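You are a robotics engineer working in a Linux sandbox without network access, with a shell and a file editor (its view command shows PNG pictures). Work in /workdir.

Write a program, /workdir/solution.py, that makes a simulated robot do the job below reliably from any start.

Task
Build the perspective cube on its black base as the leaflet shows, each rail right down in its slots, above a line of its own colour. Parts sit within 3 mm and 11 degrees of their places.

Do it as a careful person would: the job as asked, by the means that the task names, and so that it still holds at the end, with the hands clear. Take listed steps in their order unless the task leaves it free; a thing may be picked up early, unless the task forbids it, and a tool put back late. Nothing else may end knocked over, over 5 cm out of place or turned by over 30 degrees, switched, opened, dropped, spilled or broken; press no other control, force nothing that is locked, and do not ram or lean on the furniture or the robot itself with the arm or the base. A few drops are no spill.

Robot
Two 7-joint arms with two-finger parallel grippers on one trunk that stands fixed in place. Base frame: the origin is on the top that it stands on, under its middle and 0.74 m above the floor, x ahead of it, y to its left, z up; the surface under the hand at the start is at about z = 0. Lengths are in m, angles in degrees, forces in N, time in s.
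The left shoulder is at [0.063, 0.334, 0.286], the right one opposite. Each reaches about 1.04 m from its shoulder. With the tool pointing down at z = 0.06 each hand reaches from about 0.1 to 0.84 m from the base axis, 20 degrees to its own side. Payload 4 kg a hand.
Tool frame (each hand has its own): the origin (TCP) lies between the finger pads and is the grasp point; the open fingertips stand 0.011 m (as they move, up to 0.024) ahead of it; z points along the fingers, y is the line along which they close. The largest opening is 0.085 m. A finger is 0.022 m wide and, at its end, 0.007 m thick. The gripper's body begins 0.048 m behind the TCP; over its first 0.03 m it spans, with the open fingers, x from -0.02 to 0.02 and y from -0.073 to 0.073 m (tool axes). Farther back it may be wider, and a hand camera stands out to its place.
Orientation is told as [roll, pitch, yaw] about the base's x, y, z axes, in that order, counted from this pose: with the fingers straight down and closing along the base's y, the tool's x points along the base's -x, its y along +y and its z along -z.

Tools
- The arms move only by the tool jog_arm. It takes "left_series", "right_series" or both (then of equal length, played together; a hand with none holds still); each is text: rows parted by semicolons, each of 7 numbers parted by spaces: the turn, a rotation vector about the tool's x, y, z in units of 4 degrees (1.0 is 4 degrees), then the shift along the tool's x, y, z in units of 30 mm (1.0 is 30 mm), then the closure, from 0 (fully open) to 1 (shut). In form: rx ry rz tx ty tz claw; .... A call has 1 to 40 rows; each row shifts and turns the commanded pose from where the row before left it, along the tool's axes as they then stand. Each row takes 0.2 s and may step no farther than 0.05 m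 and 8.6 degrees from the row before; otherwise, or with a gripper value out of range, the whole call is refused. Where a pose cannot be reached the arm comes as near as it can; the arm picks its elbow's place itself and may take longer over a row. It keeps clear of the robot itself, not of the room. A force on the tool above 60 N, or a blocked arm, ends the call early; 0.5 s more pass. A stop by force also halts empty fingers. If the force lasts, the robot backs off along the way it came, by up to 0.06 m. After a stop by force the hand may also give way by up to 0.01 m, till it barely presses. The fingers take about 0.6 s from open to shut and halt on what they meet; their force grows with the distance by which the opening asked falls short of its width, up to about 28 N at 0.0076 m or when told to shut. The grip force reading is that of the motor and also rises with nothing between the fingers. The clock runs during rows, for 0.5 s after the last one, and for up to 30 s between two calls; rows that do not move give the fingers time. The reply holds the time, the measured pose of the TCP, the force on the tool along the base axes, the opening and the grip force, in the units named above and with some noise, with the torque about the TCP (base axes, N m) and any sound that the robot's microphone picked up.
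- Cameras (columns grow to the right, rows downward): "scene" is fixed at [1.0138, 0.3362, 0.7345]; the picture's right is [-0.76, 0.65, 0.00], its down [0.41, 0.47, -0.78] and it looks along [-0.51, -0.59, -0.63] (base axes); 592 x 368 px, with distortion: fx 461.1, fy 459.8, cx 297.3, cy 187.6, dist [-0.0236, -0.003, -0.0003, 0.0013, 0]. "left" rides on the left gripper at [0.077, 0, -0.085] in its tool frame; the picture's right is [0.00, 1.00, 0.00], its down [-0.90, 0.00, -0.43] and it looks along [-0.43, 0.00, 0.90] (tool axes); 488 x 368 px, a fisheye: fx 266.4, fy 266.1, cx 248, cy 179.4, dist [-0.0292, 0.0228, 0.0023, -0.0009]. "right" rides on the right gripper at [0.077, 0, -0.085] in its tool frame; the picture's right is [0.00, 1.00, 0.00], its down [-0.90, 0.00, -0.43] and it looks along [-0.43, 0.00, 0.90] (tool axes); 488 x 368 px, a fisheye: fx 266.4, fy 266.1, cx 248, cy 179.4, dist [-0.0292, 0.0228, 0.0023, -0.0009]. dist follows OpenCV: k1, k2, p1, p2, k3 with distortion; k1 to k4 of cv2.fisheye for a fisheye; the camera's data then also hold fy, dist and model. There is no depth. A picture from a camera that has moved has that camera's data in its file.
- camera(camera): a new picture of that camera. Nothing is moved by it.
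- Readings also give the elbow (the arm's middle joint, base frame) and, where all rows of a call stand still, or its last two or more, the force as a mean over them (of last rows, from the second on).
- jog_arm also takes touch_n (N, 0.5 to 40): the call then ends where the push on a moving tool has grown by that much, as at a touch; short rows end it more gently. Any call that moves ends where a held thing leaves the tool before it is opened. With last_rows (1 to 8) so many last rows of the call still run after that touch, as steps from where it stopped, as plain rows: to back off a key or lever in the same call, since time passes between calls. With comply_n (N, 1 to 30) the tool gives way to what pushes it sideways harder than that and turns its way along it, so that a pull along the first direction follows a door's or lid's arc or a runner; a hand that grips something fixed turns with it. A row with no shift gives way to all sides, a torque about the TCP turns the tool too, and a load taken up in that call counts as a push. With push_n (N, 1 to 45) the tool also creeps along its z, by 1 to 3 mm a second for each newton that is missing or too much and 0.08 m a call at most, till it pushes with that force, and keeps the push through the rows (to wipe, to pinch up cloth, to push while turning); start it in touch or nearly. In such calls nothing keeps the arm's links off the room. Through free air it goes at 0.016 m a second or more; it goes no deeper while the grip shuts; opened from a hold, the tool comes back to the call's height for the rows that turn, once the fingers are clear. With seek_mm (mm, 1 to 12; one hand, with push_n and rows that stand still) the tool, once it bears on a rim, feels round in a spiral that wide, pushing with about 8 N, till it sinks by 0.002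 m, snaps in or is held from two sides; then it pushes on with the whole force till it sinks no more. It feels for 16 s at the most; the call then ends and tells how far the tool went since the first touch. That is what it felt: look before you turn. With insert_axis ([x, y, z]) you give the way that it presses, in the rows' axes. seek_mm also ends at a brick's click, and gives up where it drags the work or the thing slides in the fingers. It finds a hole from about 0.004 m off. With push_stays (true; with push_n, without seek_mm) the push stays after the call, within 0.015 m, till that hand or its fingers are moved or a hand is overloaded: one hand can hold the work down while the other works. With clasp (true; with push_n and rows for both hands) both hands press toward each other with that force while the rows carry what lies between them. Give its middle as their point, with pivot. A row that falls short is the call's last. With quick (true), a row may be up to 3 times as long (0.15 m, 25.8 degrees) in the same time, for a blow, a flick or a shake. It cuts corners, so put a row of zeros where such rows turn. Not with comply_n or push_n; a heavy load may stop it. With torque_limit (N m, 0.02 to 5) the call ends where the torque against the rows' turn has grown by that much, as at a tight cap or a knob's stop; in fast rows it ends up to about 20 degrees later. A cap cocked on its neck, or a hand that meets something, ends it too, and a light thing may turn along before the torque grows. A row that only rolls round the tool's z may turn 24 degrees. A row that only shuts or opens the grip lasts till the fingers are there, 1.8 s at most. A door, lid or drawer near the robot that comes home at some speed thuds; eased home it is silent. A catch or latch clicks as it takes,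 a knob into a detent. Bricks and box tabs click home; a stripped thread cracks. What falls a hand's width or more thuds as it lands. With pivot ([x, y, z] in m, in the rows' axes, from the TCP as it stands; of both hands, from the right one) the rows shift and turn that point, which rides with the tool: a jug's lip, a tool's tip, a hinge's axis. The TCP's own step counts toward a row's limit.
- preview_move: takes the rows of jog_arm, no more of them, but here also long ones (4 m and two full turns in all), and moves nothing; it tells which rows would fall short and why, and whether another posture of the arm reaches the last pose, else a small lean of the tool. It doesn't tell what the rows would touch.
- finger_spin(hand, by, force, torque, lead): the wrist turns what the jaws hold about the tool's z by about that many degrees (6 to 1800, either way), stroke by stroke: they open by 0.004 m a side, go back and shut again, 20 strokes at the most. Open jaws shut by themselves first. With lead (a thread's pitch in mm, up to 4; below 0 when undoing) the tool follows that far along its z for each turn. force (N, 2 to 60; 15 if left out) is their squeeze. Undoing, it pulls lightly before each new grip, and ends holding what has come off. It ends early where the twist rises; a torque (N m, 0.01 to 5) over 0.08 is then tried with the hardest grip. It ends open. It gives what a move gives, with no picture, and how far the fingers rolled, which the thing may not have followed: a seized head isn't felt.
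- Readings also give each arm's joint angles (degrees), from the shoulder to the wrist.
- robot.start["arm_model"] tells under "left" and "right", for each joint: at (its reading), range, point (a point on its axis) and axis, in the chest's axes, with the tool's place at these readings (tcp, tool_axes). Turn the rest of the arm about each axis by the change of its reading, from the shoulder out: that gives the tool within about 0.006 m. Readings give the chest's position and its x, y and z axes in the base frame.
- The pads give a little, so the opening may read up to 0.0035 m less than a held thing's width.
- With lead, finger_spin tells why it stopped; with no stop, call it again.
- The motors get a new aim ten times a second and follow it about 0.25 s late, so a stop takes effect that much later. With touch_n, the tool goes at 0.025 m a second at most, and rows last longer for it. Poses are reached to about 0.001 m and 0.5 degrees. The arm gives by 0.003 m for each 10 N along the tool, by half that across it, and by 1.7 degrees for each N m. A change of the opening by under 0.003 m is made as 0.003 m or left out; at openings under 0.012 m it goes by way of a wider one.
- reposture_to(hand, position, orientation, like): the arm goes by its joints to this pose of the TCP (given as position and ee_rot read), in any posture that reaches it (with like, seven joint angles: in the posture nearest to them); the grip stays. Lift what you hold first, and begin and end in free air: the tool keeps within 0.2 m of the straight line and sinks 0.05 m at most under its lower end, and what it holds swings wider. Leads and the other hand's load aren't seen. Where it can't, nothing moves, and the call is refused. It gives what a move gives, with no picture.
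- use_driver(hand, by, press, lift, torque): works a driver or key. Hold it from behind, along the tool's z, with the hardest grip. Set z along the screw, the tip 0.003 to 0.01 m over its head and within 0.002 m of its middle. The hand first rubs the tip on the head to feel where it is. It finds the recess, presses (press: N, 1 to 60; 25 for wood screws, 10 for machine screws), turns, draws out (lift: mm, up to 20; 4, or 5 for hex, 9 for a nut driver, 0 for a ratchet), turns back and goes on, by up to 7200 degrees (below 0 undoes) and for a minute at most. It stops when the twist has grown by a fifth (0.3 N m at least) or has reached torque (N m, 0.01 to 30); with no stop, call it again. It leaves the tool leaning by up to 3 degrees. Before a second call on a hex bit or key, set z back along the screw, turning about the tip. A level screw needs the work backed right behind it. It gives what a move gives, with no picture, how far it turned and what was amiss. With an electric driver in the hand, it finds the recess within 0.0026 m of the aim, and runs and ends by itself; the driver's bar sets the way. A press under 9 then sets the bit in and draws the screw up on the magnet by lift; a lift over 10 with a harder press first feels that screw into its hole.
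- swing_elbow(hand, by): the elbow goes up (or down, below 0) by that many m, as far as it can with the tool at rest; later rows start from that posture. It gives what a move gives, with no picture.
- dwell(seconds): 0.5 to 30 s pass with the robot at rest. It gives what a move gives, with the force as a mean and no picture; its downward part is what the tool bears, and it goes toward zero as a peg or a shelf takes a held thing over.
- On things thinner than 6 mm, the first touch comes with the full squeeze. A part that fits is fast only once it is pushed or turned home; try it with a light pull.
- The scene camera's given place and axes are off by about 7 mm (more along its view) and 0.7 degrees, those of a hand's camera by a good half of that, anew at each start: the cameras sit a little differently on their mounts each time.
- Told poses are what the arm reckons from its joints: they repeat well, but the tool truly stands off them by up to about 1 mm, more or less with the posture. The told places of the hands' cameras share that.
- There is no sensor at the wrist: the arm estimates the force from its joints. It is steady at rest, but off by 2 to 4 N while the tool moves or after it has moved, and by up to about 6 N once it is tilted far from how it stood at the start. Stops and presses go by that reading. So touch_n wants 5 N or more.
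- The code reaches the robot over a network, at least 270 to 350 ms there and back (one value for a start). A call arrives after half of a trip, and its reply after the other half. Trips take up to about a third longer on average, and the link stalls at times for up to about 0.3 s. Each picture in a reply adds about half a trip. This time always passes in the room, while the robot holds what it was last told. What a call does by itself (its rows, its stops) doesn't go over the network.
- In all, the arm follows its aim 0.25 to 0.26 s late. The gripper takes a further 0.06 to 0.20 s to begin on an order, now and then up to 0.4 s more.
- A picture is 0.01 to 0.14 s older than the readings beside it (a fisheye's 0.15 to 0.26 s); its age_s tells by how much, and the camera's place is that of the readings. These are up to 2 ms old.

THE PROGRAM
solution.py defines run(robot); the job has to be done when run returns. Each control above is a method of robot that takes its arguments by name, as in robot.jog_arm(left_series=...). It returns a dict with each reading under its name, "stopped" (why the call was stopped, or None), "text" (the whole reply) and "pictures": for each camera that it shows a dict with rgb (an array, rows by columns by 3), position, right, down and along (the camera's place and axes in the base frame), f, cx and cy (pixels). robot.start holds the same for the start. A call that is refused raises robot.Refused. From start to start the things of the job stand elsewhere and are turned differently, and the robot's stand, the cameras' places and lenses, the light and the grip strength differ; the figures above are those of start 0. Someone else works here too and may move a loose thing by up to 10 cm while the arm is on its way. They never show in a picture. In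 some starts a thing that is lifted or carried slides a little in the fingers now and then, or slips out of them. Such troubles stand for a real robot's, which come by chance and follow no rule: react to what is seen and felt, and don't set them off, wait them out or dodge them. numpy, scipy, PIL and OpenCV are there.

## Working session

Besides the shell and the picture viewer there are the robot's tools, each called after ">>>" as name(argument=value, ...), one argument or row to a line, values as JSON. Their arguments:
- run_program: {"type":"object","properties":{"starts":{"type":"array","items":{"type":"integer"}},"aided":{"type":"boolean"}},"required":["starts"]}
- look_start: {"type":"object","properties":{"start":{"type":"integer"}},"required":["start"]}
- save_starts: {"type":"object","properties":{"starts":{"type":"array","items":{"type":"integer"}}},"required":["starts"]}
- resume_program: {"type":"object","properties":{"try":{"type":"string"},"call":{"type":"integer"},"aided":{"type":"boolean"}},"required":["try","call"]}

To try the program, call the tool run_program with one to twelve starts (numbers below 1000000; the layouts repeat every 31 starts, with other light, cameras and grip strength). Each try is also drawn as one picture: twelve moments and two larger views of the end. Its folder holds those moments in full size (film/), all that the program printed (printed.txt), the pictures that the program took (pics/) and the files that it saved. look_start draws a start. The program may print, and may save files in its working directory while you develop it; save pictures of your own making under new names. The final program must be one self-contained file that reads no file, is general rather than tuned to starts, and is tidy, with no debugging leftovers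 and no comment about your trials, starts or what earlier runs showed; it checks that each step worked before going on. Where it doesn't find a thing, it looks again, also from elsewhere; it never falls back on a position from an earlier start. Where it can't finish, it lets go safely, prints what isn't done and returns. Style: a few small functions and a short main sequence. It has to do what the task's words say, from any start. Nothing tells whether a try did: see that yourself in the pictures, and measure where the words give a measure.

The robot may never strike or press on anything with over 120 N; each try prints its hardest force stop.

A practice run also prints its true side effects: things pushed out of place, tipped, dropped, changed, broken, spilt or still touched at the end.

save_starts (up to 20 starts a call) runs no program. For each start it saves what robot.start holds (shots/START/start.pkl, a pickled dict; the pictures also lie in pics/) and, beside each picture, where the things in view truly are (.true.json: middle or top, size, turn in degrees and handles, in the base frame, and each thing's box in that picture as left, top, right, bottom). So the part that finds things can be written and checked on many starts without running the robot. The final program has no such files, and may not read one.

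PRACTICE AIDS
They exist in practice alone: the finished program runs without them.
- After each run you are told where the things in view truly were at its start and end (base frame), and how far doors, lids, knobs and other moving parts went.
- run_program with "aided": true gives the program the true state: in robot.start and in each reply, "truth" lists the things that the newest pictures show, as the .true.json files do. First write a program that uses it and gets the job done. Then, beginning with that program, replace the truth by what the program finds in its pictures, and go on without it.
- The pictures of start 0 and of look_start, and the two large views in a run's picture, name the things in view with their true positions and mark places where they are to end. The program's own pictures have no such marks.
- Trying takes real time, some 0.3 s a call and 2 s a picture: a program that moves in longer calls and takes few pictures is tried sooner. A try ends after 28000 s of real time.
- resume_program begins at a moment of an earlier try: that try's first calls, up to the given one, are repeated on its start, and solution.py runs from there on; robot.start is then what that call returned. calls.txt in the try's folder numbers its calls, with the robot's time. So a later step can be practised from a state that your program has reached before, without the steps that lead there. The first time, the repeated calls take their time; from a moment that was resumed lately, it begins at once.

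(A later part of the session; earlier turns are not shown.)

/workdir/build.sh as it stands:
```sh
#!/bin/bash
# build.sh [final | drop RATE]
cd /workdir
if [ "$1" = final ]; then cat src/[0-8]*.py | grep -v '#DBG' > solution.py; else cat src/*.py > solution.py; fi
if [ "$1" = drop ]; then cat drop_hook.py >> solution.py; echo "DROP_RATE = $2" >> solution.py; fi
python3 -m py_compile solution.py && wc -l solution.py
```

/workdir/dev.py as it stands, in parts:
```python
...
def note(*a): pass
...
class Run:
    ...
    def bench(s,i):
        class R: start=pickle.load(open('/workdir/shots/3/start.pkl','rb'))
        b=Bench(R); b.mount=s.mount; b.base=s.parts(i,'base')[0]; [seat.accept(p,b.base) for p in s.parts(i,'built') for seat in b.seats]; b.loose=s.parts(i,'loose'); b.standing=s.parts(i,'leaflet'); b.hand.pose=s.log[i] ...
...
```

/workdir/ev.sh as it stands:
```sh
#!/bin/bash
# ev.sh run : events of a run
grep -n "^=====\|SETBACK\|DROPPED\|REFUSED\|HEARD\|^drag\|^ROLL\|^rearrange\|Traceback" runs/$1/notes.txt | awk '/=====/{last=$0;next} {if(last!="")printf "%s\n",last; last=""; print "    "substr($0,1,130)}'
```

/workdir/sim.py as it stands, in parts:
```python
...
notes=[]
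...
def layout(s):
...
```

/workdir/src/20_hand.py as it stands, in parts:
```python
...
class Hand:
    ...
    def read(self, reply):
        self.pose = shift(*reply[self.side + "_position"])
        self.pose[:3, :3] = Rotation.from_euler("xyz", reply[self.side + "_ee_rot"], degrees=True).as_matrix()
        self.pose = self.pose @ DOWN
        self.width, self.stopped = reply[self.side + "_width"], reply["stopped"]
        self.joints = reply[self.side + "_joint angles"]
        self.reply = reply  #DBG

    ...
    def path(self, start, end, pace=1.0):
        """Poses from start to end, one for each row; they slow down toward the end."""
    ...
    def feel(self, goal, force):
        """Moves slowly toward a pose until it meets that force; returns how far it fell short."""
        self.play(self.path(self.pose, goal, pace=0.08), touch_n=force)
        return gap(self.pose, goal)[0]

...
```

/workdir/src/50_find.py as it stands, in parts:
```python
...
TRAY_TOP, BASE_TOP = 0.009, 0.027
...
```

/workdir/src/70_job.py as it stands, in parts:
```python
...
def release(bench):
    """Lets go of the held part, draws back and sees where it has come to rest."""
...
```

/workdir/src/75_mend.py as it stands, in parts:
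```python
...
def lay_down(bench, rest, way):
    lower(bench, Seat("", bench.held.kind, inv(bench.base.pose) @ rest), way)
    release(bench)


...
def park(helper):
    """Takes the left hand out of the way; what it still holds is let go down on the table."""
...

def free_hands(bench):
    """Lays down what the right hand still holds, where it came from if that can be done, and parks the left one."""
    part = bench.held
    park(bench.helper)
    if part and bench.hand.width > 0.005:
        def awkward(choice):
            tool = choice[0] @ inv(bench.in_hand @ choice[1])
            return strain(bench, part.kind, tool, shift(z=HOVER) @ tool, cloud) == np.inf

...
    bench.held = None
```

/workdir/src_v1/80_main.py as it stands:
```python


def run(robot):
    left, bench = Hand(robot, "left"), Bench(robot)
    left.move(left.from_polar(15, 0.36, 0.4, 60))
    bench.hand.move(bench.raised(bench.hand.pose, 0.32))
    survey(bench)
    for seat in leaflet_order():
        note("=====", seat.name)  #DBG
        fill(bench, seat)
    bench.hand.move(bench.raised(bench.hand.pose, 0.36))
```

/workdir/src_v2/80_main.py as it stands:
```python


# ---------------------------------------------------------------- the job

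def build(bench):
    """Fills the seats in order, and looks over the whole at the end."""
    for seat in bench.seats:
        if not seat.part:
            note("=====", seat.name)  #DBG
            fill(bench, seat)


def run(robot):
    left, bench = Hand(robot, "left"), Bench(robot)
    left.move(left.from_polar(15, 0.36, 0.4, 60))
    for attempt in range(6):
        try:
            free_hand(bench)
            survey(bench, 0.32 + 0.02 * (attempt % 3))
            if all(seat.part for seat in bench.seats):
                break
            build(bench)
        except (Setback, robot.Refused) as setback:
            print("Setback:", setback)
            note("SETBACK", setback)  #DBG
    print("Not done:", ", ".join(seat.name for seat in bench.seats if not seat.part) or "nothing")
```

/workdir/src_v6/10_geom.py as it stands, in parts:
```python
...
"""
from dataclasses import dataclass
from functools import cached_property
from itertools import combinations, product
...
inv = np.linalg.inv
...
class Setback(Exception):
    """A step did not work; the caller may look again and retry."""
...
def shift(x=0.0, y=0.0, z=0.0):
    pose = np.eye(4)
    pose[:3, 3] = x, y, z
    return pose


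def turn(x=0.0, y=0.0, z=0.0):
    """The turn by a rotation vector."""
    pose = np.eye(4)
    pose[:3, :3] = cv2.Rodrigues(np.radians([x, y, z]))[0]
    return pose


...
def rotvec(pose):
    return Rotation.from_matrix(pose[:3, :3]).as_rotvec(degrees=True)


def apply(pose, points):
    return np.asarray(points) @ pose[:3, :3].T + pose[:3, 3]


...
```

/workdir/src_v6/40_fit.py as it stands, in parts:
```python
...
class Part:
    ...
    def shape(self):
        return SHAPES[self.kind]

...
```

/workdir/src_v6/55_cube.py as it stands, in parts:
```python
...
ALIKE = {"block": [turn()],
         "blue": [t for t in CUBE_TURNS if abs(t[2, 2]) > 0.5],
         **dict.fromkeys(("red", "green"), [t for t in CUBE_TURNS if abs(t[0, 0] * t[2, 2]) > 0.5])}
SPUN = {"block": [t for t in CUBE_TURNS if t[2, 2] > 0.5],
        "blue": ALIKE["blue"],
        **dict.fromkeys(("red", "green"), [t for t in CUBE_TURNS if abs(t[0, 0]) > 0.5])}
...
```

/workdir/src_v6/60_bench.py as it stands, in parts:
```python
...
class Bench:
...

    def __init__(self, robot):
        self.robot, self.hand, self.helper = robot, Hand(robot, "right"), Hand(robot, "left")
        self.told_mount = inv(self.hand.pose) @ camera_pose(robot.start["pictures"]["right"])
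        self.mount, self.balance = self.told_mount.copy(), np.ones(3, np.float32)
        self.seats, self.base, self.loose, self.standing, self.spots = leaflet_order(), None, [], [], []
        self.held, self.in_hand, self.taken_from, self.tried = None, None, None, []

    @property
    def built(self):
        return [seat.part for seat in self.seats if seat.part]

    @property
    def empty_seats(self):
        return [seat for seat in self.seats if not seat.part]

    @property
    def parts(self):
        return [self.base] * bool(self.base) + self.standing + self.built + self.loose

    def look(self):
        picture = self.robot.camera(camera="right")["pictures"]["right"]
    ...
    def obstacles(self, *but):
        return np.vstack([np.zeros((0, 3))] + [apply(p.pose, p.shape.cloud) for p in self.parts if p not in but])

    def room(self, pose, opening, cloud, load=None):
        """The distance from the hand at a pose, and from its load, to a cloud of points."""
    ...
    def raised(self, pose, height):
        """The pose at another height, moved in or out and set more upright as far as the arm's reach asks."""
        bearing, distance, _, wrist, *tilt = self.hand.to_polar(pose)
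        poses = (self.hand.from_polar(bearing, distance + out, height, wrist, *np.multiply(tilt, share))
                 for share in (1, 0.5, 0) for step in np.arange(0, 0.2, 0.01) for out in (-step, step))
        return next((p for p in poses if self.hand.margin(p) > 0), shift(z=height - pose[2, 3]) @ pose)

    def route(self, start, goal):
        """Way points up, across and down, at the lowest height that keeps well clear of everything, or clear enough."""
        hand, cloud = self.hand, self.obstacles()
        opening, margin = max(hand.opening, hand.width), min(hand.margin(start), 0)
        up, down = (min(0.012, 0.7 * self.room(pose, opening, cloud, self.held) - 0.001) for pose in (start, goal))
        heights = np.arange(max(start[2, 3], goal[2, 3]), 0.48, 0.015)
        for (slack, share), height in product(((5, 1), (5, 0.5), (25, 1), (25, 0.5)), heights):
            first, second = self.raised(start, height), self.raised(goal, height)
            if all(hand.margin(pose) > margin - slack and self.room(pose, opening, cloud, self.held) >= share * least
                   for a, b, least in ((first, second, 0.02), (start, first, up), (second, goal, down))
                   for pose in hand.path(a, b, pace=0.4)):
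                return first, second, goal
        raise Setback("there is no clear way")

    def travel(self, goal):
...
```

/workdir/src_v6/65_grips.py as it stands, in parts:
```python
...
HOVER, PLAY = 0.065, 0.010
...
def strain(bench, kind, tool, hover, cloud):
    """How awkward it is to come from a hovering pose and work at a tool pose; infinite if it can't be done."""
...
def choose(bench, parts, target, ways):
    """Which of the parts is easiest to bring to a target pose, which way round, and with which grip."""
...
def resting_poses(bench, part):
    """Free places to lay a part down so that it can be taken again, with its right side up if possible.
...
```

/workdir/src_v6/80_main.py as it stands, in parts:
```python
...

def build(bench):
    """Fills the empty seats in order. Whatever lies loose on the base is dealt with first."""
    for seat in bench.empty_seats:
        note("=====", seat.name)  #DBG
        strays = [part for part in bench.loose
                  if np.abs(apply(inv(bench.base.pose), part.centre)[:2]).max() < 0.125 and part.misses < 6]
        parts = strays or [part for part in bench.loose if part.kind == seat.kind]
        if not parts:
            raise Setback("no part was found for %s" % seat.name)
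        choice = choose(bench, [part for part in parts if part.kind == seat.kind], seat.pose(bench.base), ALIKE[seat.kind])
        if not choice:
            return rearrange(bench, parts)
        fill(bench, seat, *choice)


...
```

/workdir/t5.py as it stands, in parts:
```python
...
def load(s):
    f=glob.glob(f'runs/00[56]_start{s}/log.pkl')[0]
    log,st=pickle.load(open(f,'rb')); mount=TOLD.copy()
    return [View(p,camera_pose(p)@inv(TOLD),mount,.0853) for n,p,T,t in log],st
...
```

View /workdir/runs/022_start127/film.png

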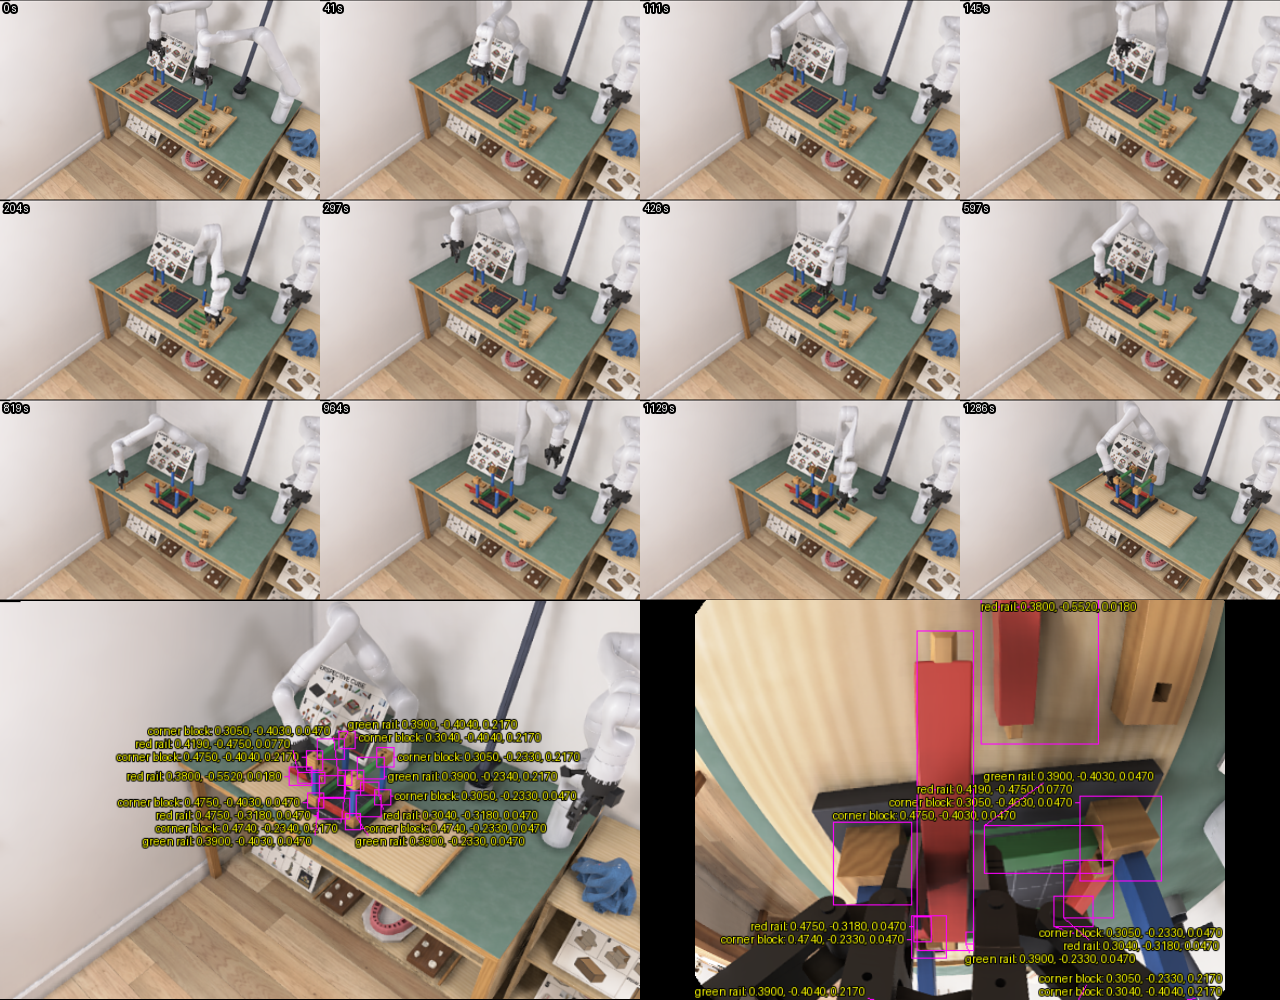

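```bash
cd /workdir && cp solution.py final_v2.py; ls runs/022_start127 runs/022_start127/pics | tail -30; tail -30 runs/022_start127/calls.txt | cut -c1-260; cat src/90_debug.py; cat dev.py; cat resume.py
```

```text
466_right.json
466_right.png
468_right.json
468_right.png
473_right.json
473_right.png
479_right.json
479_right.png
486_right.json
486_right.png
490_right.json
490_right.png
496_right.json
496_right.png
502_right.json
502_right.png
507_right.json
507_right.png
513_right.json
513_right.png
522_right.json
522_right.png
527_right.json
527_right.png
534_right.json
534_right.png
543_right.json
543_right.png
547_right.json
547_right.png
484 1198.3 s jog_arm
485 1201.4 s jog_arm
486 1202.8 s jog_arm
487 1205.7 s jog_arm
488 1207.8 s jog_arm
489 1210.0 s jog_arm
490 1210.4 s camera
491 1214.5 s jog_arm
492 1218.4 s reposture_to
493 1222.3 s jog_arm
494 1222.7 s camera
495 1224.7 s jog_arm
496 1229.2 s jog_arm
497 1231.1 s jog_arm
498 1233.3 s jog_arm
499 1237.8 s jog_arm
500 1241.2 s jog_arm
501 1244.5 s jog_arm
502 1247.9 s jog_arm
503 1251.3 s jog_arm
504 1254.8 s jog_arm
505 1258.6 s jog_arm
506 1262.0 s jog_arm
507 1265.6 s jog_arm
508 1269.2 s jog_arm
509 1272.6 s jog_arm
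510 1276.0 s jog_arm
511 1279.5 s jog_arm
512 1282.8 s jog_arm
513 1286.0 s jog_arm


import pickle, traceback
np.set_printoptions(precision=2, suppress=True, linewidth=200)
LOG, TRUTH, LINES = [], [], []
NAME = {"block": "corner block", "red": "red rail", "green": "green rail"}


def note(*a):
    LINES.append(" ".join(map(str, a)))


def show(p):
    return "%s %s yaw %.1f tilt %.1f q%.2f" % (p.kind, np.round(p.centre / MM, 1), np.degrees(np.arctan2(p.pose[1, 0], p.pose[0, 0])), angle(np.abs(p.pose[2, 2])), p.quality)


def against_truth(p):
    ts = [t for t in TRUTH if t["name"] == NAME.get(p.kind)]
    if not ts:
        return ""
    t = min(ts, key=lambda t: norm(p.centre - t["centre"]))
    m = 360 if p.kind == "block" else 180
    return "TRUTH err %s yaw %.1f tilt %s" % (np.round((p.centre - t["centre"]) / MM, 1), (np.degrees(np.arctan2(p.pose[1, 0], p.pose[0, 0])) - t["yaw"] + m / 2) % m - m / 2, t["tilt"])


def keep(bench, picture):
    pk = lambda ps: [(p.kind, p.pose.copy()) for p in ps if p is not None]
    LOG.append(dict(lens={k: v for k, v in picture.items() if k != "rgb"}, call=Spy.calls, tool=bench.hand.pose.copy(), mount=bench.mount.copy(), width=bench.hand.width, base=pk([bench.base]), built=pk(bench.built), loose=pk(bench.loose), leaflet=pk(bench.standing), held=bench.held and (bench.held.kind, bench.in_hand.copy()), truth=list(TRUTH)))
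    note("look", len(LOG) - 1)


class Spy:
    calls = 0

    def __init__(self, robot):
        self.robot, self.start, self.Refused = robot, robot.start, robot.Refused

    def __getattr__(self, name):
        def call(**k):
            r = getattr(self.robot, name)(**k)
            Spy.calls += 1
            if name == "camera" and r.get("truth") is not None:
                TRUTH[:] = r["truth"]
            for word in ("thud", "click", "crack", "left the", "leaves", "slid", "slip"):
                if word in r.get("text", ""):
                    note("HEARD", [l for l in r["text"].split("\n") if word in l][0][:200])
            return r
        return call


real_run = run


def run(robot):
    try:
        real_run(Spy(robot))
    except Exception:
        note(traceback.format_exc())
        print(traceback.format_exc()[-600:])
    finally:
        open("notes.txt", "w").write("\n".join(LINES))
        pickle.dump(LOG, open("log.pkl", "wb"))
import glob,pickle,time,sys
exec(''.join(open(f).read() for f in sorted(glob.glob('/workdir/src/[0-8]*.py'))))
np.set_printoptions(precision=2,suppress=True,linewidth=170)
TOLD=shift(.0764,.0001,-.0849); TOLD[:3,:3]=[[0,-.90255,-.43058],[1,0,0],[0,-.43058,.90255]]
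def draw_boxes(im,view,pose,boxes,z=1,col=(0,255,255)):
    for c in boxes:
        for e in box_edges(c):
            q=apply(inv(view.camera)@pose,np.linspace(*e,12)); q=q[q[:,2]>0.005]
            if len(q)>1: cv2.polylines(im,[((view.project(q)+.5)*z*16-8).astype(np.int32)],False,col,1,cv2.LINE_AA,4)
def bgr(view,z=1): return cv2.resize(view.lens['rgb'][...,::-1].copy(),None,fx=z,fy=z,interpolation=cv2.INTER_CUBIC)
def tile(ims,cols,name='v/a.png'):
    ims=list(ims); h=max(i.shape[0] for i in ims); w=max(i.shape[1] for i in ims)
    ims=[cv2.copyMakeBorder(i,0,h-i.shape[0],0,w-i.shape[1],0) for i in ims]
    while len(ims)%cols: ims.append(ims[0]*0)
    cv2.imwrite(name,np.vstack([np.hstack(ims[k:k+cols]) for k in range(0,len(ims),cols)]))
def note(*a): pass
def lean(a): return angle(a[2])
NAME={'block':'corner block','red':'red rail','green':'green rail'}
def show(p): return "%s %s yaw %.1f tilt %.1f q%.2f" % (p.kind, np.round(p.centre / MM, 1), np.degrees(np.arctan2(p.pose[1, 0], p.pose[0, 0])), angle(np.abs(p.pose[2, 2])), p.quality)
def against_truth(p): return ''
class Run:
    def __init__(s,d):
        s.d=sorted(glob.glob(f'/workdir/runs/{d}*'))[0]; s.log=pickle.load(open(s.d+'/log.pkl','rb'))
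        s.files=sorted(glob.glob(s.d+'/pics/*_right.png'),key=lambda f:int(f.split('/')[-1].split('_')[0]))[-len(s.log):]
        s.notes=open(s.d+'/notes.txt').read().split('\n'); s.mount=s.log[-1]['mount']; s.balance=np.ones(3,np.float32)
        V=[s.view(i) for i in range(10)]; [v.colours for v in V]; balance_colours(s.parts([i for i,e in enumerate(s.log) if e['base']][0],'base')[0],V)
    def view(s,i):
        e=s.log[i]; return View(dict(e['lens'],rgb=cv2.imread(s.files[i])[...,::-1].copy()),e['tool'],s.mount.copy(),s.balance,e['width'])
    def after(s,i):
        k=s.notes.index('look %d'%i); return s.notes[k+1] if k+1<len(s.notes) else ''
    def parts(s,i,*keys): return [Part(*p) for k in (keys or ('base','built','loose','leaflet')) for p in s.log[i][k]]
    def bench(s,i):
        class R: start=pickle.load(open('/workdir/shots/3/start.pkl','rb'))
        b=Bench(R); b.mount=s.mount; b.base=s.parts(i,'base')[0]; [seat.accept(p,b.base) for p in s.parts(i,'built') for seat in b.seats]; b.loose=s.parts(i,'loose'); b.standing=s.parts(i,'leaflet'); b.hand.pose=s.log[i]['tool']; b.spots=[np.r_[p[:2,3],TRAY_TOP] for k,p in [x for x in s.log if x['loose']][0]['loose'] if abs(bottom(k,p)-TRAY_TOP)<0.003 and k!='blue']; return b
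    def idx(s,line): return [int(l.split()[1]) for l in s.notes[:line] if l.startswith('look')][-1]
def draw_part(im,view,part,others=(),z=1,col=(255,255,0)):
    _,px,_=view.outline(part,others,inv(view.camera)@part.pose)
    for p in (px+.5)*z-.5: cv2.circle(im,(int(round(p[0]*16)),int(round(p[1]*16))),12,col,-1,cv2.LINE_AA,4)
# resume.py RUN CALL [extra.py] : append a shim that restores the bench's state at that call
import sys,glob,pickle
d=glob.glob('runs/'+sys.argv[1])[0]; call=int(sys.argv[2]); log=pickle.load(open(d+'/log.pkl','rb'))
e=[x for x in log if x['call']<=call][-1]; e={k:v for k,v in e.items() if k not in('lens','truth')}
first=[x for x in log if x['loose']][0]
s=int(d.split('start')[1].split('_')[0])%31
st=pickle.load(open(f'shots/{s}/start.pkl','rb'))
blob=pickle.dumps((e,first['loose'],st['arm_model']),2)
open('solution.py','a').write('''

STATE = pickle.loads(%r)
RealBench = Bench


def Bench(robot):
    e, first, model = STATE
    robot.start = dict(robot.start, arm_model=model, pictures=robot.camera(camera="right")["pictures"])
    b = RealBench(robot)
    b.mount[:] = e["mount"]
    b.base, b.standing = Part(*e["base"][0]), [Part(*p) for p in e["leaflet"]]
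    b.loose = [Part(*p) for p in e["loose"]]
    for p in e["built"]:
        for seat in b.seats:
            seat.accept(Part(*p), b.base)
    b.spots = [np.r_[p[:2, 3], TRAY_TOP] for k, p in first if abs(bottom(k, p) - TRAY_TOP) < 0.003 and k != "blue"]
    b.hand.opening = b.hand.width
    return b
''' % blob)
if len(sys.argv)>3: open('solution.py','a').write(open(sys.argv[3]).read())
```

```bash
cd /workdir && python3 - <<'EOF'
def sub(path, old, new):
    s = open(path).read()
    assert s.count(old) == 1, (path, old, s.count(old))
    open(path, "w").write(s.replace(old, new))

sub("src/60_bench.py", '''    def route(self, start, goal):
        """Way points up, across and down, at the lowest height that keeps well clear of everything, or clear enough."""
        hand, cloud = self.hand, self.obstacles()
        opening, margin = max(hand.opening, hand.width), min(hand.margin(start), 0)
        up, down = (min(0.012, 0.7 * self.room(pose, opening, cloud, self.held) - 0.001) for pose in (start, goal))
        heights = np.arange(max(start[2, 3], goal[2, 3]), 0.48, 0.015)
        for (slack, share), height in product(((5, 1), (5, 0.5), (25, 1), (25, 0.5)), heights):
            first, second = self.raised(start, height), self.raised(goal, height)
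            if all(hand.margin(pose) > margin - slack and self.room(pose, opening, cloud, self.held) >= share * least
                   for a, b, least in ((first, second, 0.02), (start, first, up), (second, goal, down))
                   for pose in hand.path(a, b, pace=0.4)):
                return first, second, goal
        raise Setback("there is no clear way")
''', '''    def arch(self, start, goal):
        """Way points up, across and down, at the lowest height that keeps well clear of everything, or clear enough."""
        hand, cloud = self.hand, self.obstacles()
        opening, margin = max(hand.opening, hand.width), min(hand.margin(start), 0)
        up, down = (min(0.012, 0.7 * self.room(pose, opening, cloud, self.held) - 0.001) for pose in (start, goal))
        heights = np.arange(max(start[2, 3], goal[2, 3]), 0.48, 0.015)
        for (slack, share), height in product(((5, 1), (5, 0.5), (25, 1), (25, 0.5)), heights):
            first, second = self.raised(start, height), self.raised(goal, height)
            if all(hand.margin(pose) > margin - slack and self.room(pose, opening, cloud, self.held) >= share * least
                   for a, b, least in ((first, second, 0.02), (start, first, up), (second, goal, down))
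                   for pose in hand.path(a, b, pace=0.4)):
                return first, second, goal
        raise Setback("there is no clear way")

    def step_aside(self, pose):
        """A pose level with this one, and near it, from which the hand and its load can rise freely."""
        def clearance(aside):
            way = hand.path(pose, aside, pace=0.2) + hand.path(aside, self.raised(aside, max(aside[2, 3], 0.36)), pace=0.4)
            return min(min(self.room(p, max(hand.opening, hand.width), cloud, self.held), 0.012) for p in way)

        hand, cloud = self.hand, self.obstacles()
        steps = [turn(z=way)[:3, 0] * length for length in (0.03, 0.06, 0.1) for way in range(0, 360, 45)]
        return max([pose] + [shift(*step) @ pose for step in steps if hand.margin(shift(*step) @ pose) > -5], key=clearance)

    def route(self, start, goal):
        """Way points to a goal; they go round what hangs over either end."""
        try:
            return self.arch(start, goal)
        except Setback:
            note("STEP ASIDE")  #DBG
            out = self.step_aside(start)
            return out, *self.arch(out, self.step_aside(goal)), goal
''')

sub("src/75_mend.py", '''    """Lays down what the right hand still holds, where it came from if that can be done, and parks the left one."""
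    part = bench.held
    park(bench.helper)
    if part and bench.hand.width > 0.005:
        def awkward(choice):
            tool = choice[0] @ inv(bench.in_hand @ choice[1])
            return strain(bench, part.kind, tool, shift(z=HOVER) @ tool, cloud) == np.inf

        cloud, places = bench.obstacles(), (bench.taken_from, *resting_poses(bench, part))
        lay_down(bench, *min(product(places, [turn()] + SPUN[part.kind]), key=awkward))
    bench.held = None
''', '''    """Parks the left hand, and lays down what the right one still holds: in a free place, or else right below it."""
    def awkward(choice):
        tool = choice[0] @ inv(bench.in_hand @ choice[1])
        return strain(bench, part.kind, tool, shift(z=HOVER) @ tool, cloud) == np.inf

    hand, part, cloud = bench.hand, bench.held, bench.obstacles()
    park(bench.helper)
    places = (bench.taken_from, *resting_poses(bench, part)) if bench.holding else ()
    for choice in sorted(product(places, SPUN[part.kind]), key=awkward)[:3] if places else ():
        with suppress(Setback):
            if bench.holding:
                lay_down(bench, *choice)
    if bench.holding:
        hand.feel(shift(z=TRAY_TOP - hand.pose[2, 3]) @ hand.pose, 6)
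        release(bench)
    bench.held = None
''')
EOF
python3 - <<'EOF'
exec(open('/workdir/dev.py').read())
for k in SPUN: print(k, [np.round(rotvec(t)).astype(int).tolist() for t in SPUN[k]])
EOF
cat /workdir/t41.py; cat /workdir/sim.py | head -80
```

```text
block [[0, 0, 180], [0, 0, 0], [0, 0, 90], [0, 0, -90]]
blue [[180, 0, 0], [0, 180, 0], [0, 0, 180], [0, 0, 0], [0, 0, 90], [0, 0, -90], [127, 127, 0], [127, -127, 0]]
red [[180, 0, 0], [0, 180, 0], [0, 0, 180], [0, 0, 0], [90, 0, 0], [-90, 0, 0], [0, 127, 127], [0, 127, -127]]
green [[180, 0, 0], [0, 180, 0], [0, 0, 180], [0, 0, 0], [90, 0, 0], [-90, 0, 0], [0, 127, 127], [0, 127, -127]]
exec(open('sim.py').read().split("if __name__")[0])
def ring(h,p): return h.from_polar(*np.clip(h.to_polar(p)[:4],(-180,.33,.36,30),(180,.33,.36,330)))
import types
def why(b,start,goal):
    hand,cloud=b.hand,b.obstacles(); opening=max(hand.opening,hand.width)
    print('   WHY',hand.to_polar(start),round(hand.margin(start)),hand.to_polar(goal),round(hand.margin(goal)),[round(1000*b.room(p,opening,cloud,b.held)) for p in (start,goal)])
    for height in np.arange(max(start[2,3],goal[2,3]),0.48,0.03):
        first,second=b.raised(start,height),b.raised(goal,height)
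        print('     %.2f'%height,hand.to_polar(first)[[1,5]],hand.to_polar(second)[[1,5]],[(round(min(hand.margin(p) for p in hand.path(a,c,pace=.4))),round(1000*min(b.room(p,opening,cloud,b.held) for p in hand.path(a,c,pace=.4)))) for a,c in ((start,first),(first,second),(second,goal))])
real_route=Bench.route
def route(b,s,g):
    try: return real_route(b,s,g)
    except Setback:
        why(b,s,g); raise
Bench.route=route
def carry(b,part,way,grip,target,depth,rail,roll=False):
    h=b.hand; h.opening=h.width=thickness(part.kind)+PLAY
    hover=part.pose@way@grip@shift(z=-HOVER); part.misses+=2
    try: b.route(ring(h,hover),hover)
    except Setback: return 'NOWAY-to'
    here=shift(z=.035)@part.pose@way@grip
    b.loose.remove(part); b.held=part; b.in_hand=inv(way@grip); h.opening=0; h.width=thickness(part.kind)
    err=None
    try:
        if roll:
            lying=max(SPUN[part.kind], key=lambda w:(b.in_hand@w)[0,0]-(b.in_hand@w)[2,2])
            mid=shift(0.45,-0.15,0.35)@turn(z=-90)@inv(b.in_hand@lying); b.route(here,mid); here=mid
        tool=target@grip; back=-unit(tool[:3,0]*(1,1,0))*(0.01 if rail else .025)
        b.route(here,shift(*back[:2],depth+.025)@tool)
    except Setback: err='NOWAY-held'
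    b.held=None; b.loose.append(part)
    if err: return err
    part.pose=target@inv(way) if not roll else target
    h.opening=h.width=thickness(part.kind)+2*PLAY
    out=shift(z=HOVER)@tool
    try: b.route(out,ring(h,out))
    except Setback: return 'NOWAY-back'
rng=np.random.default_rng(int(sys.argv[1]))
for n in range(int(sys.argv[2])):
    s=int(rng.integers(0,31))
    if not glob.glob(f'shots/{s}/start.pkl'): continue
    b=layout(s); b.spots=[np.r_[p.centre[:2],TRAY_TOP] for p in b.loose if p.kind!='blue']; k=int(rng.integers(0,20))
    for seat in b.seats[:k]:
        c=[p for p in b.loose if p.kind==seat.kind]
        if not c: break
        p=c[rng.integers(len(c))]; b.loose.remove(p); p.pose=seat.pose(b.base); seat.part=p
    seat=b.empty_seats[0]; c=[p for p in b.loose if p.kind==seat.kind]
    if not c: continue
    part=c[0]; b.loose=[p for p in b.loose if p.kind!=part.kind]
    while True:
        xy=b.base.centre[:2]+rng.uniform((-.22,-.45),(.22,.45))
        on=np.abs(xy-b.base.centre[:2]).max()
        if .11<on<.15: continue
        ways=CUBE_TURNS if part.kind=='block' else [turn(y=90)] if part.kind=='blue' else [turn(),turn(x=90)]
        part.pose=shift(*xy,(.027 if on<.12 else .009)+thickness(part.kind)/2)@turn(z=rng.uniform(0,360))@ways[rng.integers(len(ways))]
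        if distances(b.obstacles(b.base),part.pose,part.shape.boxes).min()>.001 and (on<.12 or distances(b.obstacles(),part.pose,part.shape.boxes).min()>.001): break
    b.loose.append(part); hist=[]; t=time.time(); first=show(part)
    for it in range(6):
        tg=seat.pose(b.base); c=choose(b,[part],tg,ALIKE[seat.kind])
        if c:
            e=carry(b,*c,tg,seat.depth,len(seat.anchors)==2); hist.append(e or 'SEATED'); break
        for rest in resting_poses(b,part):
            c=choose(b,[part],rest,SPUN[part.kind])
            if c: break
        if not c: hist.append('DRAG'); break
        roll=part.kind in ("red","green") and abs(c[1][2,2])<0.5 and c[2][2,2]<-0.9
        e=carry(b,*c,rest,.014,False,roll); hist.append(e or 'moved'+'R'*int(roll))
        if e: break
    print(s,seat.name,first[:-6],'rel',np.round((xy-b.base.centre[:2])*1000),hist,'%.0fs'%(time.time()-t),flush=True)
# offline planning check on all layouts, with true places and an ideal arm
exec(open('dev.py').read())
import json
notes=[]
def note(*a): notes.append(' '.join(map(str,a)))
def layout(s):
    T={}
    for f in glob.glob(f'shots/{s}/pics/*.true.json'):
        for t in json.load(open(f))['things']: T[tuple(t['centre'])]=t
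    T=list(T.values()); K={v:k for k,v in NAME.items()}
    class R: start=pickle.load(open(f'shots/{s}/start.pkl','rb'))
    b=Bench(R); G=[t for t in T if t['name']=='green rail']
    bx=max(t['centre'][0] for t in G)-.155; by=np.median([t['centre'][1] for t in G])-.235
    b.base=Part('base',shift(bx,by,.027))
    b.loose=[Part(K[t['name']],shift(*t['centre'])@turn(z=t['yaw'])) for t in T]+[Part('blue',shift(bx-.095,by+y,.092)) for y in(-.27,-.19,.19,.27)]
    b.standing=find_racks([p for p in b.loose if p.kind=='blue'])+[Part('leaflet',shift(bx-.285,by-.31,.129)@turn(y=-31))]
    b.spots=[np.r_[p.centre[:2],TRAY_TOP] for p in b.loose if p.kind in('red','green')]
    b.hand.pose=b.hand.from_polar(0,.35,.32)
    return b
def step(b,seat):
    h=b.hand; tg=seat.pose(b.base); c=choose(b,[p for p in b.loose if p.kind==seat.kind],tg,ALIKE[seat.kind])
    if not c: return 'NOGRIP'
    part,way,grip=c; h.opening=h.width=thickness(seat.kind)+PLAY
    try:
        r=b.route(h.pose,part.pose@way@grip@shift(z=-HOVER)); h.pose=shift(z=.035)@part.pose@way@grip
        b.loose.remove(part); b.held=part; b.in_hand=inv(way@grip); h.opening=0; h.width=thickness(seat.kind)
        tool=tg@grip; back=-unit(tool[:3,0]*(1,1,0))*(0.01 if len(seat.anchors)==2 else .025)
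        r2=b.route(h.pose,shift(*back[:2],seat.depth+.025)@tool)
    except Setback as e:
        return 'NOWAY'+str(bool(b.held))
    finally:
        if part in b.loose: b.loose.remove(part)
        b.held=None; part.pose=tg; seat.part=part; h.pose=shift(z=HOVER)@tg@grip
    n=notes[-1].split(); return '%s/%s'%(n[n.index('cost')+1],n[n.index('pitch')+1])
if __name__=='__main__':
  for s in map(int,sys.argv[1:]):
    b=layout(s); t=time.time(); out=[]
    for seat in b.seats:
        r=step(b,seat); out.append(r)
        if r=='NOGRIP': break
    print(s,'x%.2f'%b.base.centre[0],' '.join(out),'%.0fs'%(time.time()-t),flush=True)
```

```bash
cd /workdir && python3 - <<'EOF'
def sub(path, old, new):
    s = open(path).read()
    assert s.count(old) == 1, (path, old, s.count(old))
    open(path, "w").write(s.replace(old, new))
s = open("src/75_mend.py").read()
s = s[:s.index("def free_hands")] + '''def lay_aside(bench):
    """Lays the held part down where it came from or in a free place; failing that, right below the hand."""
    def awkward(choice):
        tool = choice[1] @ inv(bench.in_hand @ choice[0])
        return strain(bench, part.kind, tool, shift(z=HOVER) @ tool, cloud) == np.inf

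    hand, part, cloud = bench.hand, bench.held, bench.obstacles()
    ways, places = sorted(SPUN[part.kind], key=np.trace)[::-1], (bench.taken_from, *resting_poses(bench, part))
    for way, rest in sorted(product(ways, places), key=awkward)[:3]:
        with suppress(Setback):
            lay_down(bench, rest, way)
        if not bench.holding:
            return
    hand.feel(shift(z=TRAY_TOP - hand.pose[2, 3]) @ hand.pose, 6)
    release(bench)


def free_hands(bench):
    park(bench.helper)
    if bench.holding:
        lay_aside(bench)
    bench.held = None
'''
open("src/75_mend.py", "w").write(s)
sub("src/10_geom.py", "from dataclasses import dataclass\n", "from contextlib import suppress\nfrom dataclasses import dataclass\n")
sub("src/60_bench.py", '''    @property
    def parts(self):''', '''    @property
    def holding(self):
        return bool(self.held) and self.hand.width > 0.005

    @property
    def parts(self):''')
EOF
cat > t47.py <<'EOF'
exec(open('sim.py').read().split("if __name__")[0])
b=layout(3); print(b.base.centre)
for seat in b.seats[:22]:
    p=[p for p in b.loose if p.kind==seat.kind][0]; b.loose.remove(p); p.pose=seat.pose(b.base); seat.part=p
part=b.loose[0]; seat=b.empty_seats[0]
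part.pose=shift(.419,-.475,.042)@turn(z=-96)@turn(y=19); print(apply(part.pose,[(-.074,0,0),(.074,0,0)]))
c=choose(b,[part],seat.pose(b.base),ALIKE['red']); print(notes[-1]); _,way,grip=c; h=b.hand
b.loose.remove(part); b.held=part; b.in_hand=inv(way@grip); h.opening=0; h.width=.018
here=shift(z=.035)@part.pose@way@grip; goal=shift(z=.053)@seat.pose(b.base)@grip
t=time.time()
r=b.route(here,goal); print(time.time()-t)
cloud=b.obstacles()
for a,c in zip((here,)+r,r): print(c[:3,3],round(h.margin(c)),round(1000*min(b.room(p,.018,cloud,part) for p in h.path(a,c,.2))))
EOF
OMP_NUM_THREADS=1 python3 t47.py
```

```text
[ 0.39 -0.32  0.03]Traceback (most recent call last):
  File "/workdir/t47.py", line 5, in <module>
    part=b.loose[0]; seat=b.empty_seats[0]
         ~~~~~~~^^^
IndexError: list index out of range
```

```bash
cd /workdir && sed -i 's/^b=layout(3); print(b.base.centre)/b=layout(3); print(b.base.centre, [p.kind for p in b.loose])/; s/^for seat in b.seats\[:22\]:/b.loose=[]\nfor seat in b.seats[:22]:/; s/^    p=\[p for p in b.loose if p.kind==seat.kind\]\[0\]; b.loose.remove(p); p.pose=seat.pose(b.base); seat.part=p/    seat.part=Part(seat.kind,seat.pose(b.base))/; s/^part=b.loose\[0\];/part=Part("red",turn()); b.loose=[part];/' t47.py && OMP_NUM_THREADS=1 python3 t47.py
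```

```text
[ 0.39 -0.32  0.03] ['block', 'block', 'block', 'block', 'block', 'block', 'block', 'block', 'red', 'red', 'red', 'red', 'green', 'green', 'green', 'green', 'blue', 'blue', 'blue', 'blue']Traceback (most recent call last):
  File "/workdir/t47.py", line 6, in <module>
    part=Part("red",turn()); b.loose=[part]; seat=b.empty_seats[0]
                                                  ~~~~~~~~~~~~~^^^
IndexError: list index out of range
```

```bash
cd /workdir && sed -i 's/b.seats\[:22\]/b.seats[:18]/' t47.py && OMP_NUM_THREADS=1 python3 t47.py
```

```text
[ 0.39 -0.32  0.03] ['block', 'block', 'block', 'block', 'block', 'block', 'block', 'block', 'red', 'red', 'red', 'red', 'green', 'green', 'green', 'green', 'blue', 'blue', 'blue', 'blue']
[[ 0.43 -0.41  0.07]
 [ 0.41 -0.54  0.02]]
chose red [ 419. -475.   42.] yaw -96.0 tilt 19.0 q0.00 cost 2.3 pitch -0 yaw -90 tips [-0.  0. -6.]
5.16133713722229
[ 0.4  -0.5   0.09] 40 33
[ 0.4 -0.5  0.3] 26 13
[ 0.48 -0.32  0.3 ] 35 29
[ 0.48 -0.32  0.29] 37 24
[ 0.48 -0.32  0.29] 37 24
```

```bash
cd /workdir && ./build.sh
```

```text
1326 solution.py
```

>>> run_program(
  starts=[127],
  aided=true,
)

```text
start 127: the program ran to its end; ended at 1182 s after 481 calls; force stops 0; side effects: none; picture: runs/023_start127/film.png
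truly, at the start (base frame, m): corner block middle [0.556, -0.685, 0.029], turned -53.0 degrees; corner block middle [0.435, -0.691, 0.029], turned 176.0 degrees; corner block middle [0.356, -0.708, 0.029], turned -67.0 degrees; corner block middle [0.211, -0.69, 0.02], turned -47.0 degrees; corner block middle [0.592, 0.069, 0.026], turned -163.0 degrees; corner block middle [0.455, 0.048, 0.029], turned -86.0 degrees; corner block middle [0.519, 0.035, 0.029], turned 29.0 degrees; corner block middle [0.228, 0.029, 0.026], turned -102.0 degrees; red rail middle [0.545, -0.552, 0.018], turned -89.0 degrees; red rail middle [0.49, -0.552, 0.018], turned -92.0 degrees; red rail middle [0.435, -0.552, 0.018], turned -88.0 degrees; red rail middle [0.38, -0.552, 0.018], turned -91.0 degrees; green rail middle [0.545, -0.082, 0.018], turned -89.0 degrees; green rail middle [0.49, -0.082, 0.018], turned -92.0 degrees; green rail middle [0.435, -0.082, 0.018], turned -88.0 degrees; green rail middle [0.38, -0.082, 0.018], turned -91.0 degrees
truly, at the end (base frame, m): corner block middle [0.475, -0.404, 0.217], turned 90.0 degrees; corner block middle [0.475, -0.403, 0.047], turned 90.0 degrees; corner block middle [0.305, -0.403, 0.047], turned 0.0 degrees; corner block middle [0.305, -0.404, 0.217], turned 0.0 degrees; corner block middle [0.306, -0.234, 0.217], turned -90.0 degrees; corner block middle [0.475, -0.233, 0.047], turned -180.0 degrees; corner block middle [0.305, -0.233, 0.047], turned -90.0 degrees; corner block middle [0.475, -0.233, 0.217], turned -180.0 degrees; red rail middle [0.475, -0.319, 0.047], turned -90.0 degrees; red rail middle [0.475, -0.319, 0.217], turned 90.0 degrees; red rail middle [0.305, -0.318, 0.047], turned -90.0 degrees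; red rail middle [0.306, -0.319, 0.217], turned -91.0 degrees; green rail middle [0.391, -0.233, 0.217], turned 180.0 degrees; green rail middle [0.39, -0.233, 0.047], turned -180.0 degrees; green rail middle [0.39, -0.403, 0.047], turned 180.0 degrees; green rail middle [0.39, -0.404, 0.217], turned 0.0 degrees
Setback: the arm did not get there (stopped in row 5 (right hand): the held thing left the tool; the commanded pose is now the measured one)
Setback: the arm did not get there (stopped in row 10 (right hand): the held thing left the tool; the commanded pose is now the measured one)
Not done: nothing
```

```bash
cd /workdir; ./ev.sh 023_start127 | cut -c1-220 | head -60; grep -n "STEP ASIDE" runs/023_start127/notes.txt; grep -n "found red" runs/023_start127/notes.txt | cut -c1-200
```

```text
377:===== top block 2
    387:HEARD stopped in row 5 (right hand): the held thing left the tool; the commanded pose is now the measured one
    389:SETBACK the arm did not get there (stopped in row 5 (right hand): the held thing left the tool; the commanded pose is now the 
442:===== top block 2
    453:HEARD heard: thud
    454:HEARD stopped in row 10 (right hand): the held thing left the tool; the commanded pose is now the measured one
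    456:SETBACK the arm did not get there (stopped in row 10 (right hand): the held thing left the tool; the commanded pose is now the
40:found red [ 379.5 -552.5   17.6] yaw 89.0 tilt 0.0 q0.71 TRUTH err [-0.5 -0.5 -0.4] yaw -0.0 tilt 0
41:found red [ 489.4 -552.6   17.2] yaw 87.9 tilt 0.0 q0.76 TRUTH err [-0.6 -0.6 -0.8] yaw -0.1 tilt 0
42:found red [ 434.6 -552.5   17.7] yaw 91.9 tilt 0.0 q0.75 TRUTH err [-0.4 -0.5 -0.3] yaw -0.1 tilt 0
43:found red [ 544.3 -552.8   16.9] yaw 91.0 tilt 0.0 q0.61 TRUTH err [-0.7 -0.8 -1.1] yaw -0.0 tilt 0
435:found red [ 379.3 -552.6   16.8] yaw 89.1 tilt 0.0 q0.74 TRUTH err [-0.7 -0.6 -1.2] yaw 0.1 tilt 0
436:found red [ 489.3 -552.8   16.7] yaw 88.0 tilt 0.0 q0.68 TRUTH err [-0.7 -0.8 -1.3] yaw 0.0 tilt 0
501:found red [ 379.4 -552.6   17.6] yaw 88.9 tilt 0.0 q0.75 TRUTH err [-0.6 -0.6 -0.4] yaw -0.1 tilt 0
502:found red [ 489.3 -552.4   16.8] yaw 88.1 tilt 0.0 q0.72 TRUTH err [-0.7 -0.4 -1.2] yaw 0.1 tilt 0
```

```bash
cd /workdir && python3 - <<'EOF'
def sub(path, old, new):
    s = open(path).read()
    assert s.count(old) == 1, (path, old, s.count(old))
    open(path, "w").write(s.replace(old, new))
sub("src/80_main.py", '''        strays = [part for part in bench.loose
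                  if np.abs(apply(inv(bench.base.pose), part.centre)[:2]).max() < 0.125 and part.misses < 6]
''', '''        strays = [part for part in bench.loose if reaches_over(part, bench.base) and part.misses < 6]
''')
sub("src/80_main.py", '''def build(bench):''', '''def reaches_over(part, base):
    return np.abs(apply(inv(base.pose) @ part.pose, part.shape.cloud)[:, :2]).max(axis=1).min() < 0.112


def build(bench):''')
import pickle
log = pickle.load(open("runs/023_start127/log.pkl", "rb"))
print([(e["call"], len(e["built"]), len(e["loose"]), bool(e["held"])) for e in log if len(e["built"]) == 18])
EOF
ls shots | tr '\n' ' '
```

```text
[(421, 18, 2, False), (427, 18, 1, True), (437, 18, 2, False)]
0 1 10 11 12 13 14 15 16 17 18 19 2 20 21 22 23 24 25 26 27 28 29 3 30 4 5 6 7 8 9 
```

```bash
cd /workdir && ./build.sh && python3 resume.py 023_start127 421 && tail -3 solution.py
```

```text
1329 solution.py
    b.spots = [np.r_[p[:2, 3], TRAY_TOP] for k, p in first if abs(bottom(k, p) - TRAY_TOP) < 0.003 and k != "blue"]
    b.hand.opening = b.hand.width
    return b
```

>>> resume_program(
  try="022_start127",
  call=490,
  aided=true,
)

```text
start 127: the program ran to its end; ended at 1413 s after 88 calls; force stops 0; side effects: none; picture: runs/024_start127/film.png
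truly, at the start (base frame, m): corner block middle [0.556, -0.685, 0.029], turned -53.0 degrees; corner block middle [0.435, -0.691, 0.029], turned 176.0 degrees; corner block middle [0.356, -0.708, 0.029], turned -67.0 degrees; corner block middle [0.211, -0.69, 0.02], turned -47.0 degrees; corner block middle [0.592, 0.069, 0.026], turned -163.0 degrees; corner block middle [0.455, 0.048, 0.029], turned -86.0 degrees; corner block middle [0.519, 0.035, 0.029], turned 29.0 degrees; corner block middle [0.228, 0.029, 0.026], turned -102.0 degrees; red rail middle [0.545, -0.552, 0.018], turned -89.0 degrees; red rail middle [0.49, -0.552, 0.018], turned -92.0 degrees; red rail middle [0.435, -0.552, 0.018], turned -88.0 degrees; red rail middle [0.38, -0.552, 0.018], turned -91.0 degrees; green rail middle [0.545, -0.082, 0.018], turned -89.0 degrees; green rail middle [0.49, -0.082, 0.018], turned -92.0 degrees; green rail middle [0.435, -0.082, 0.018], turned -88.0 degrees; green rail middle [0.38, -0.082, 0.018], turned -91.0 degrees
truly, at the end (base frame, m): corner block middle [0.305, -0.404, 0.217], turned 0.0 degrees; corner block middle [0.475, -0.403, 0.047], turned 90.0 degrees; corner block middle [0.305, -0.403, 0.047], turned 0.0 degrees; corner block middle [0.305, -0.233, 0.047], turned -90.0 degrees; corner block middle [0.305, -0.233, 0.217], turned -90.0 degrees; corner block middle [0.474, -0.233, 0.047], turned -180.0 degrees; corner block middle [0.475, -0.404, 0.217], turned 90.0 degrees; corner block middle [0.474, -0.234, 0.217], turned 180.0 degrees; red rail middle [0.475, -0.318, 0.047], turned -90.0 degrees; red rail middle [0.305, -0.318, 0.047], turned 90.0 degrees; red rail middle [0.474, -0.319, 0.217], turned 90.0 degrees;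 red rail middle [0.305, -0.319, 0.217], turned -90.0 degrees; green rail middle [0.39, -0.234, 0.217], turned 180.0 degrees; green rail middle [0.39, -0.233, 0.047], turned 180.0 degrees; green rail middle [0.39, -0.403, 0.047], turned -180.0 degrees; green rail middle [0.39, -0.404, 0.217], turned -180.0 degrees
Not done: nothing
```

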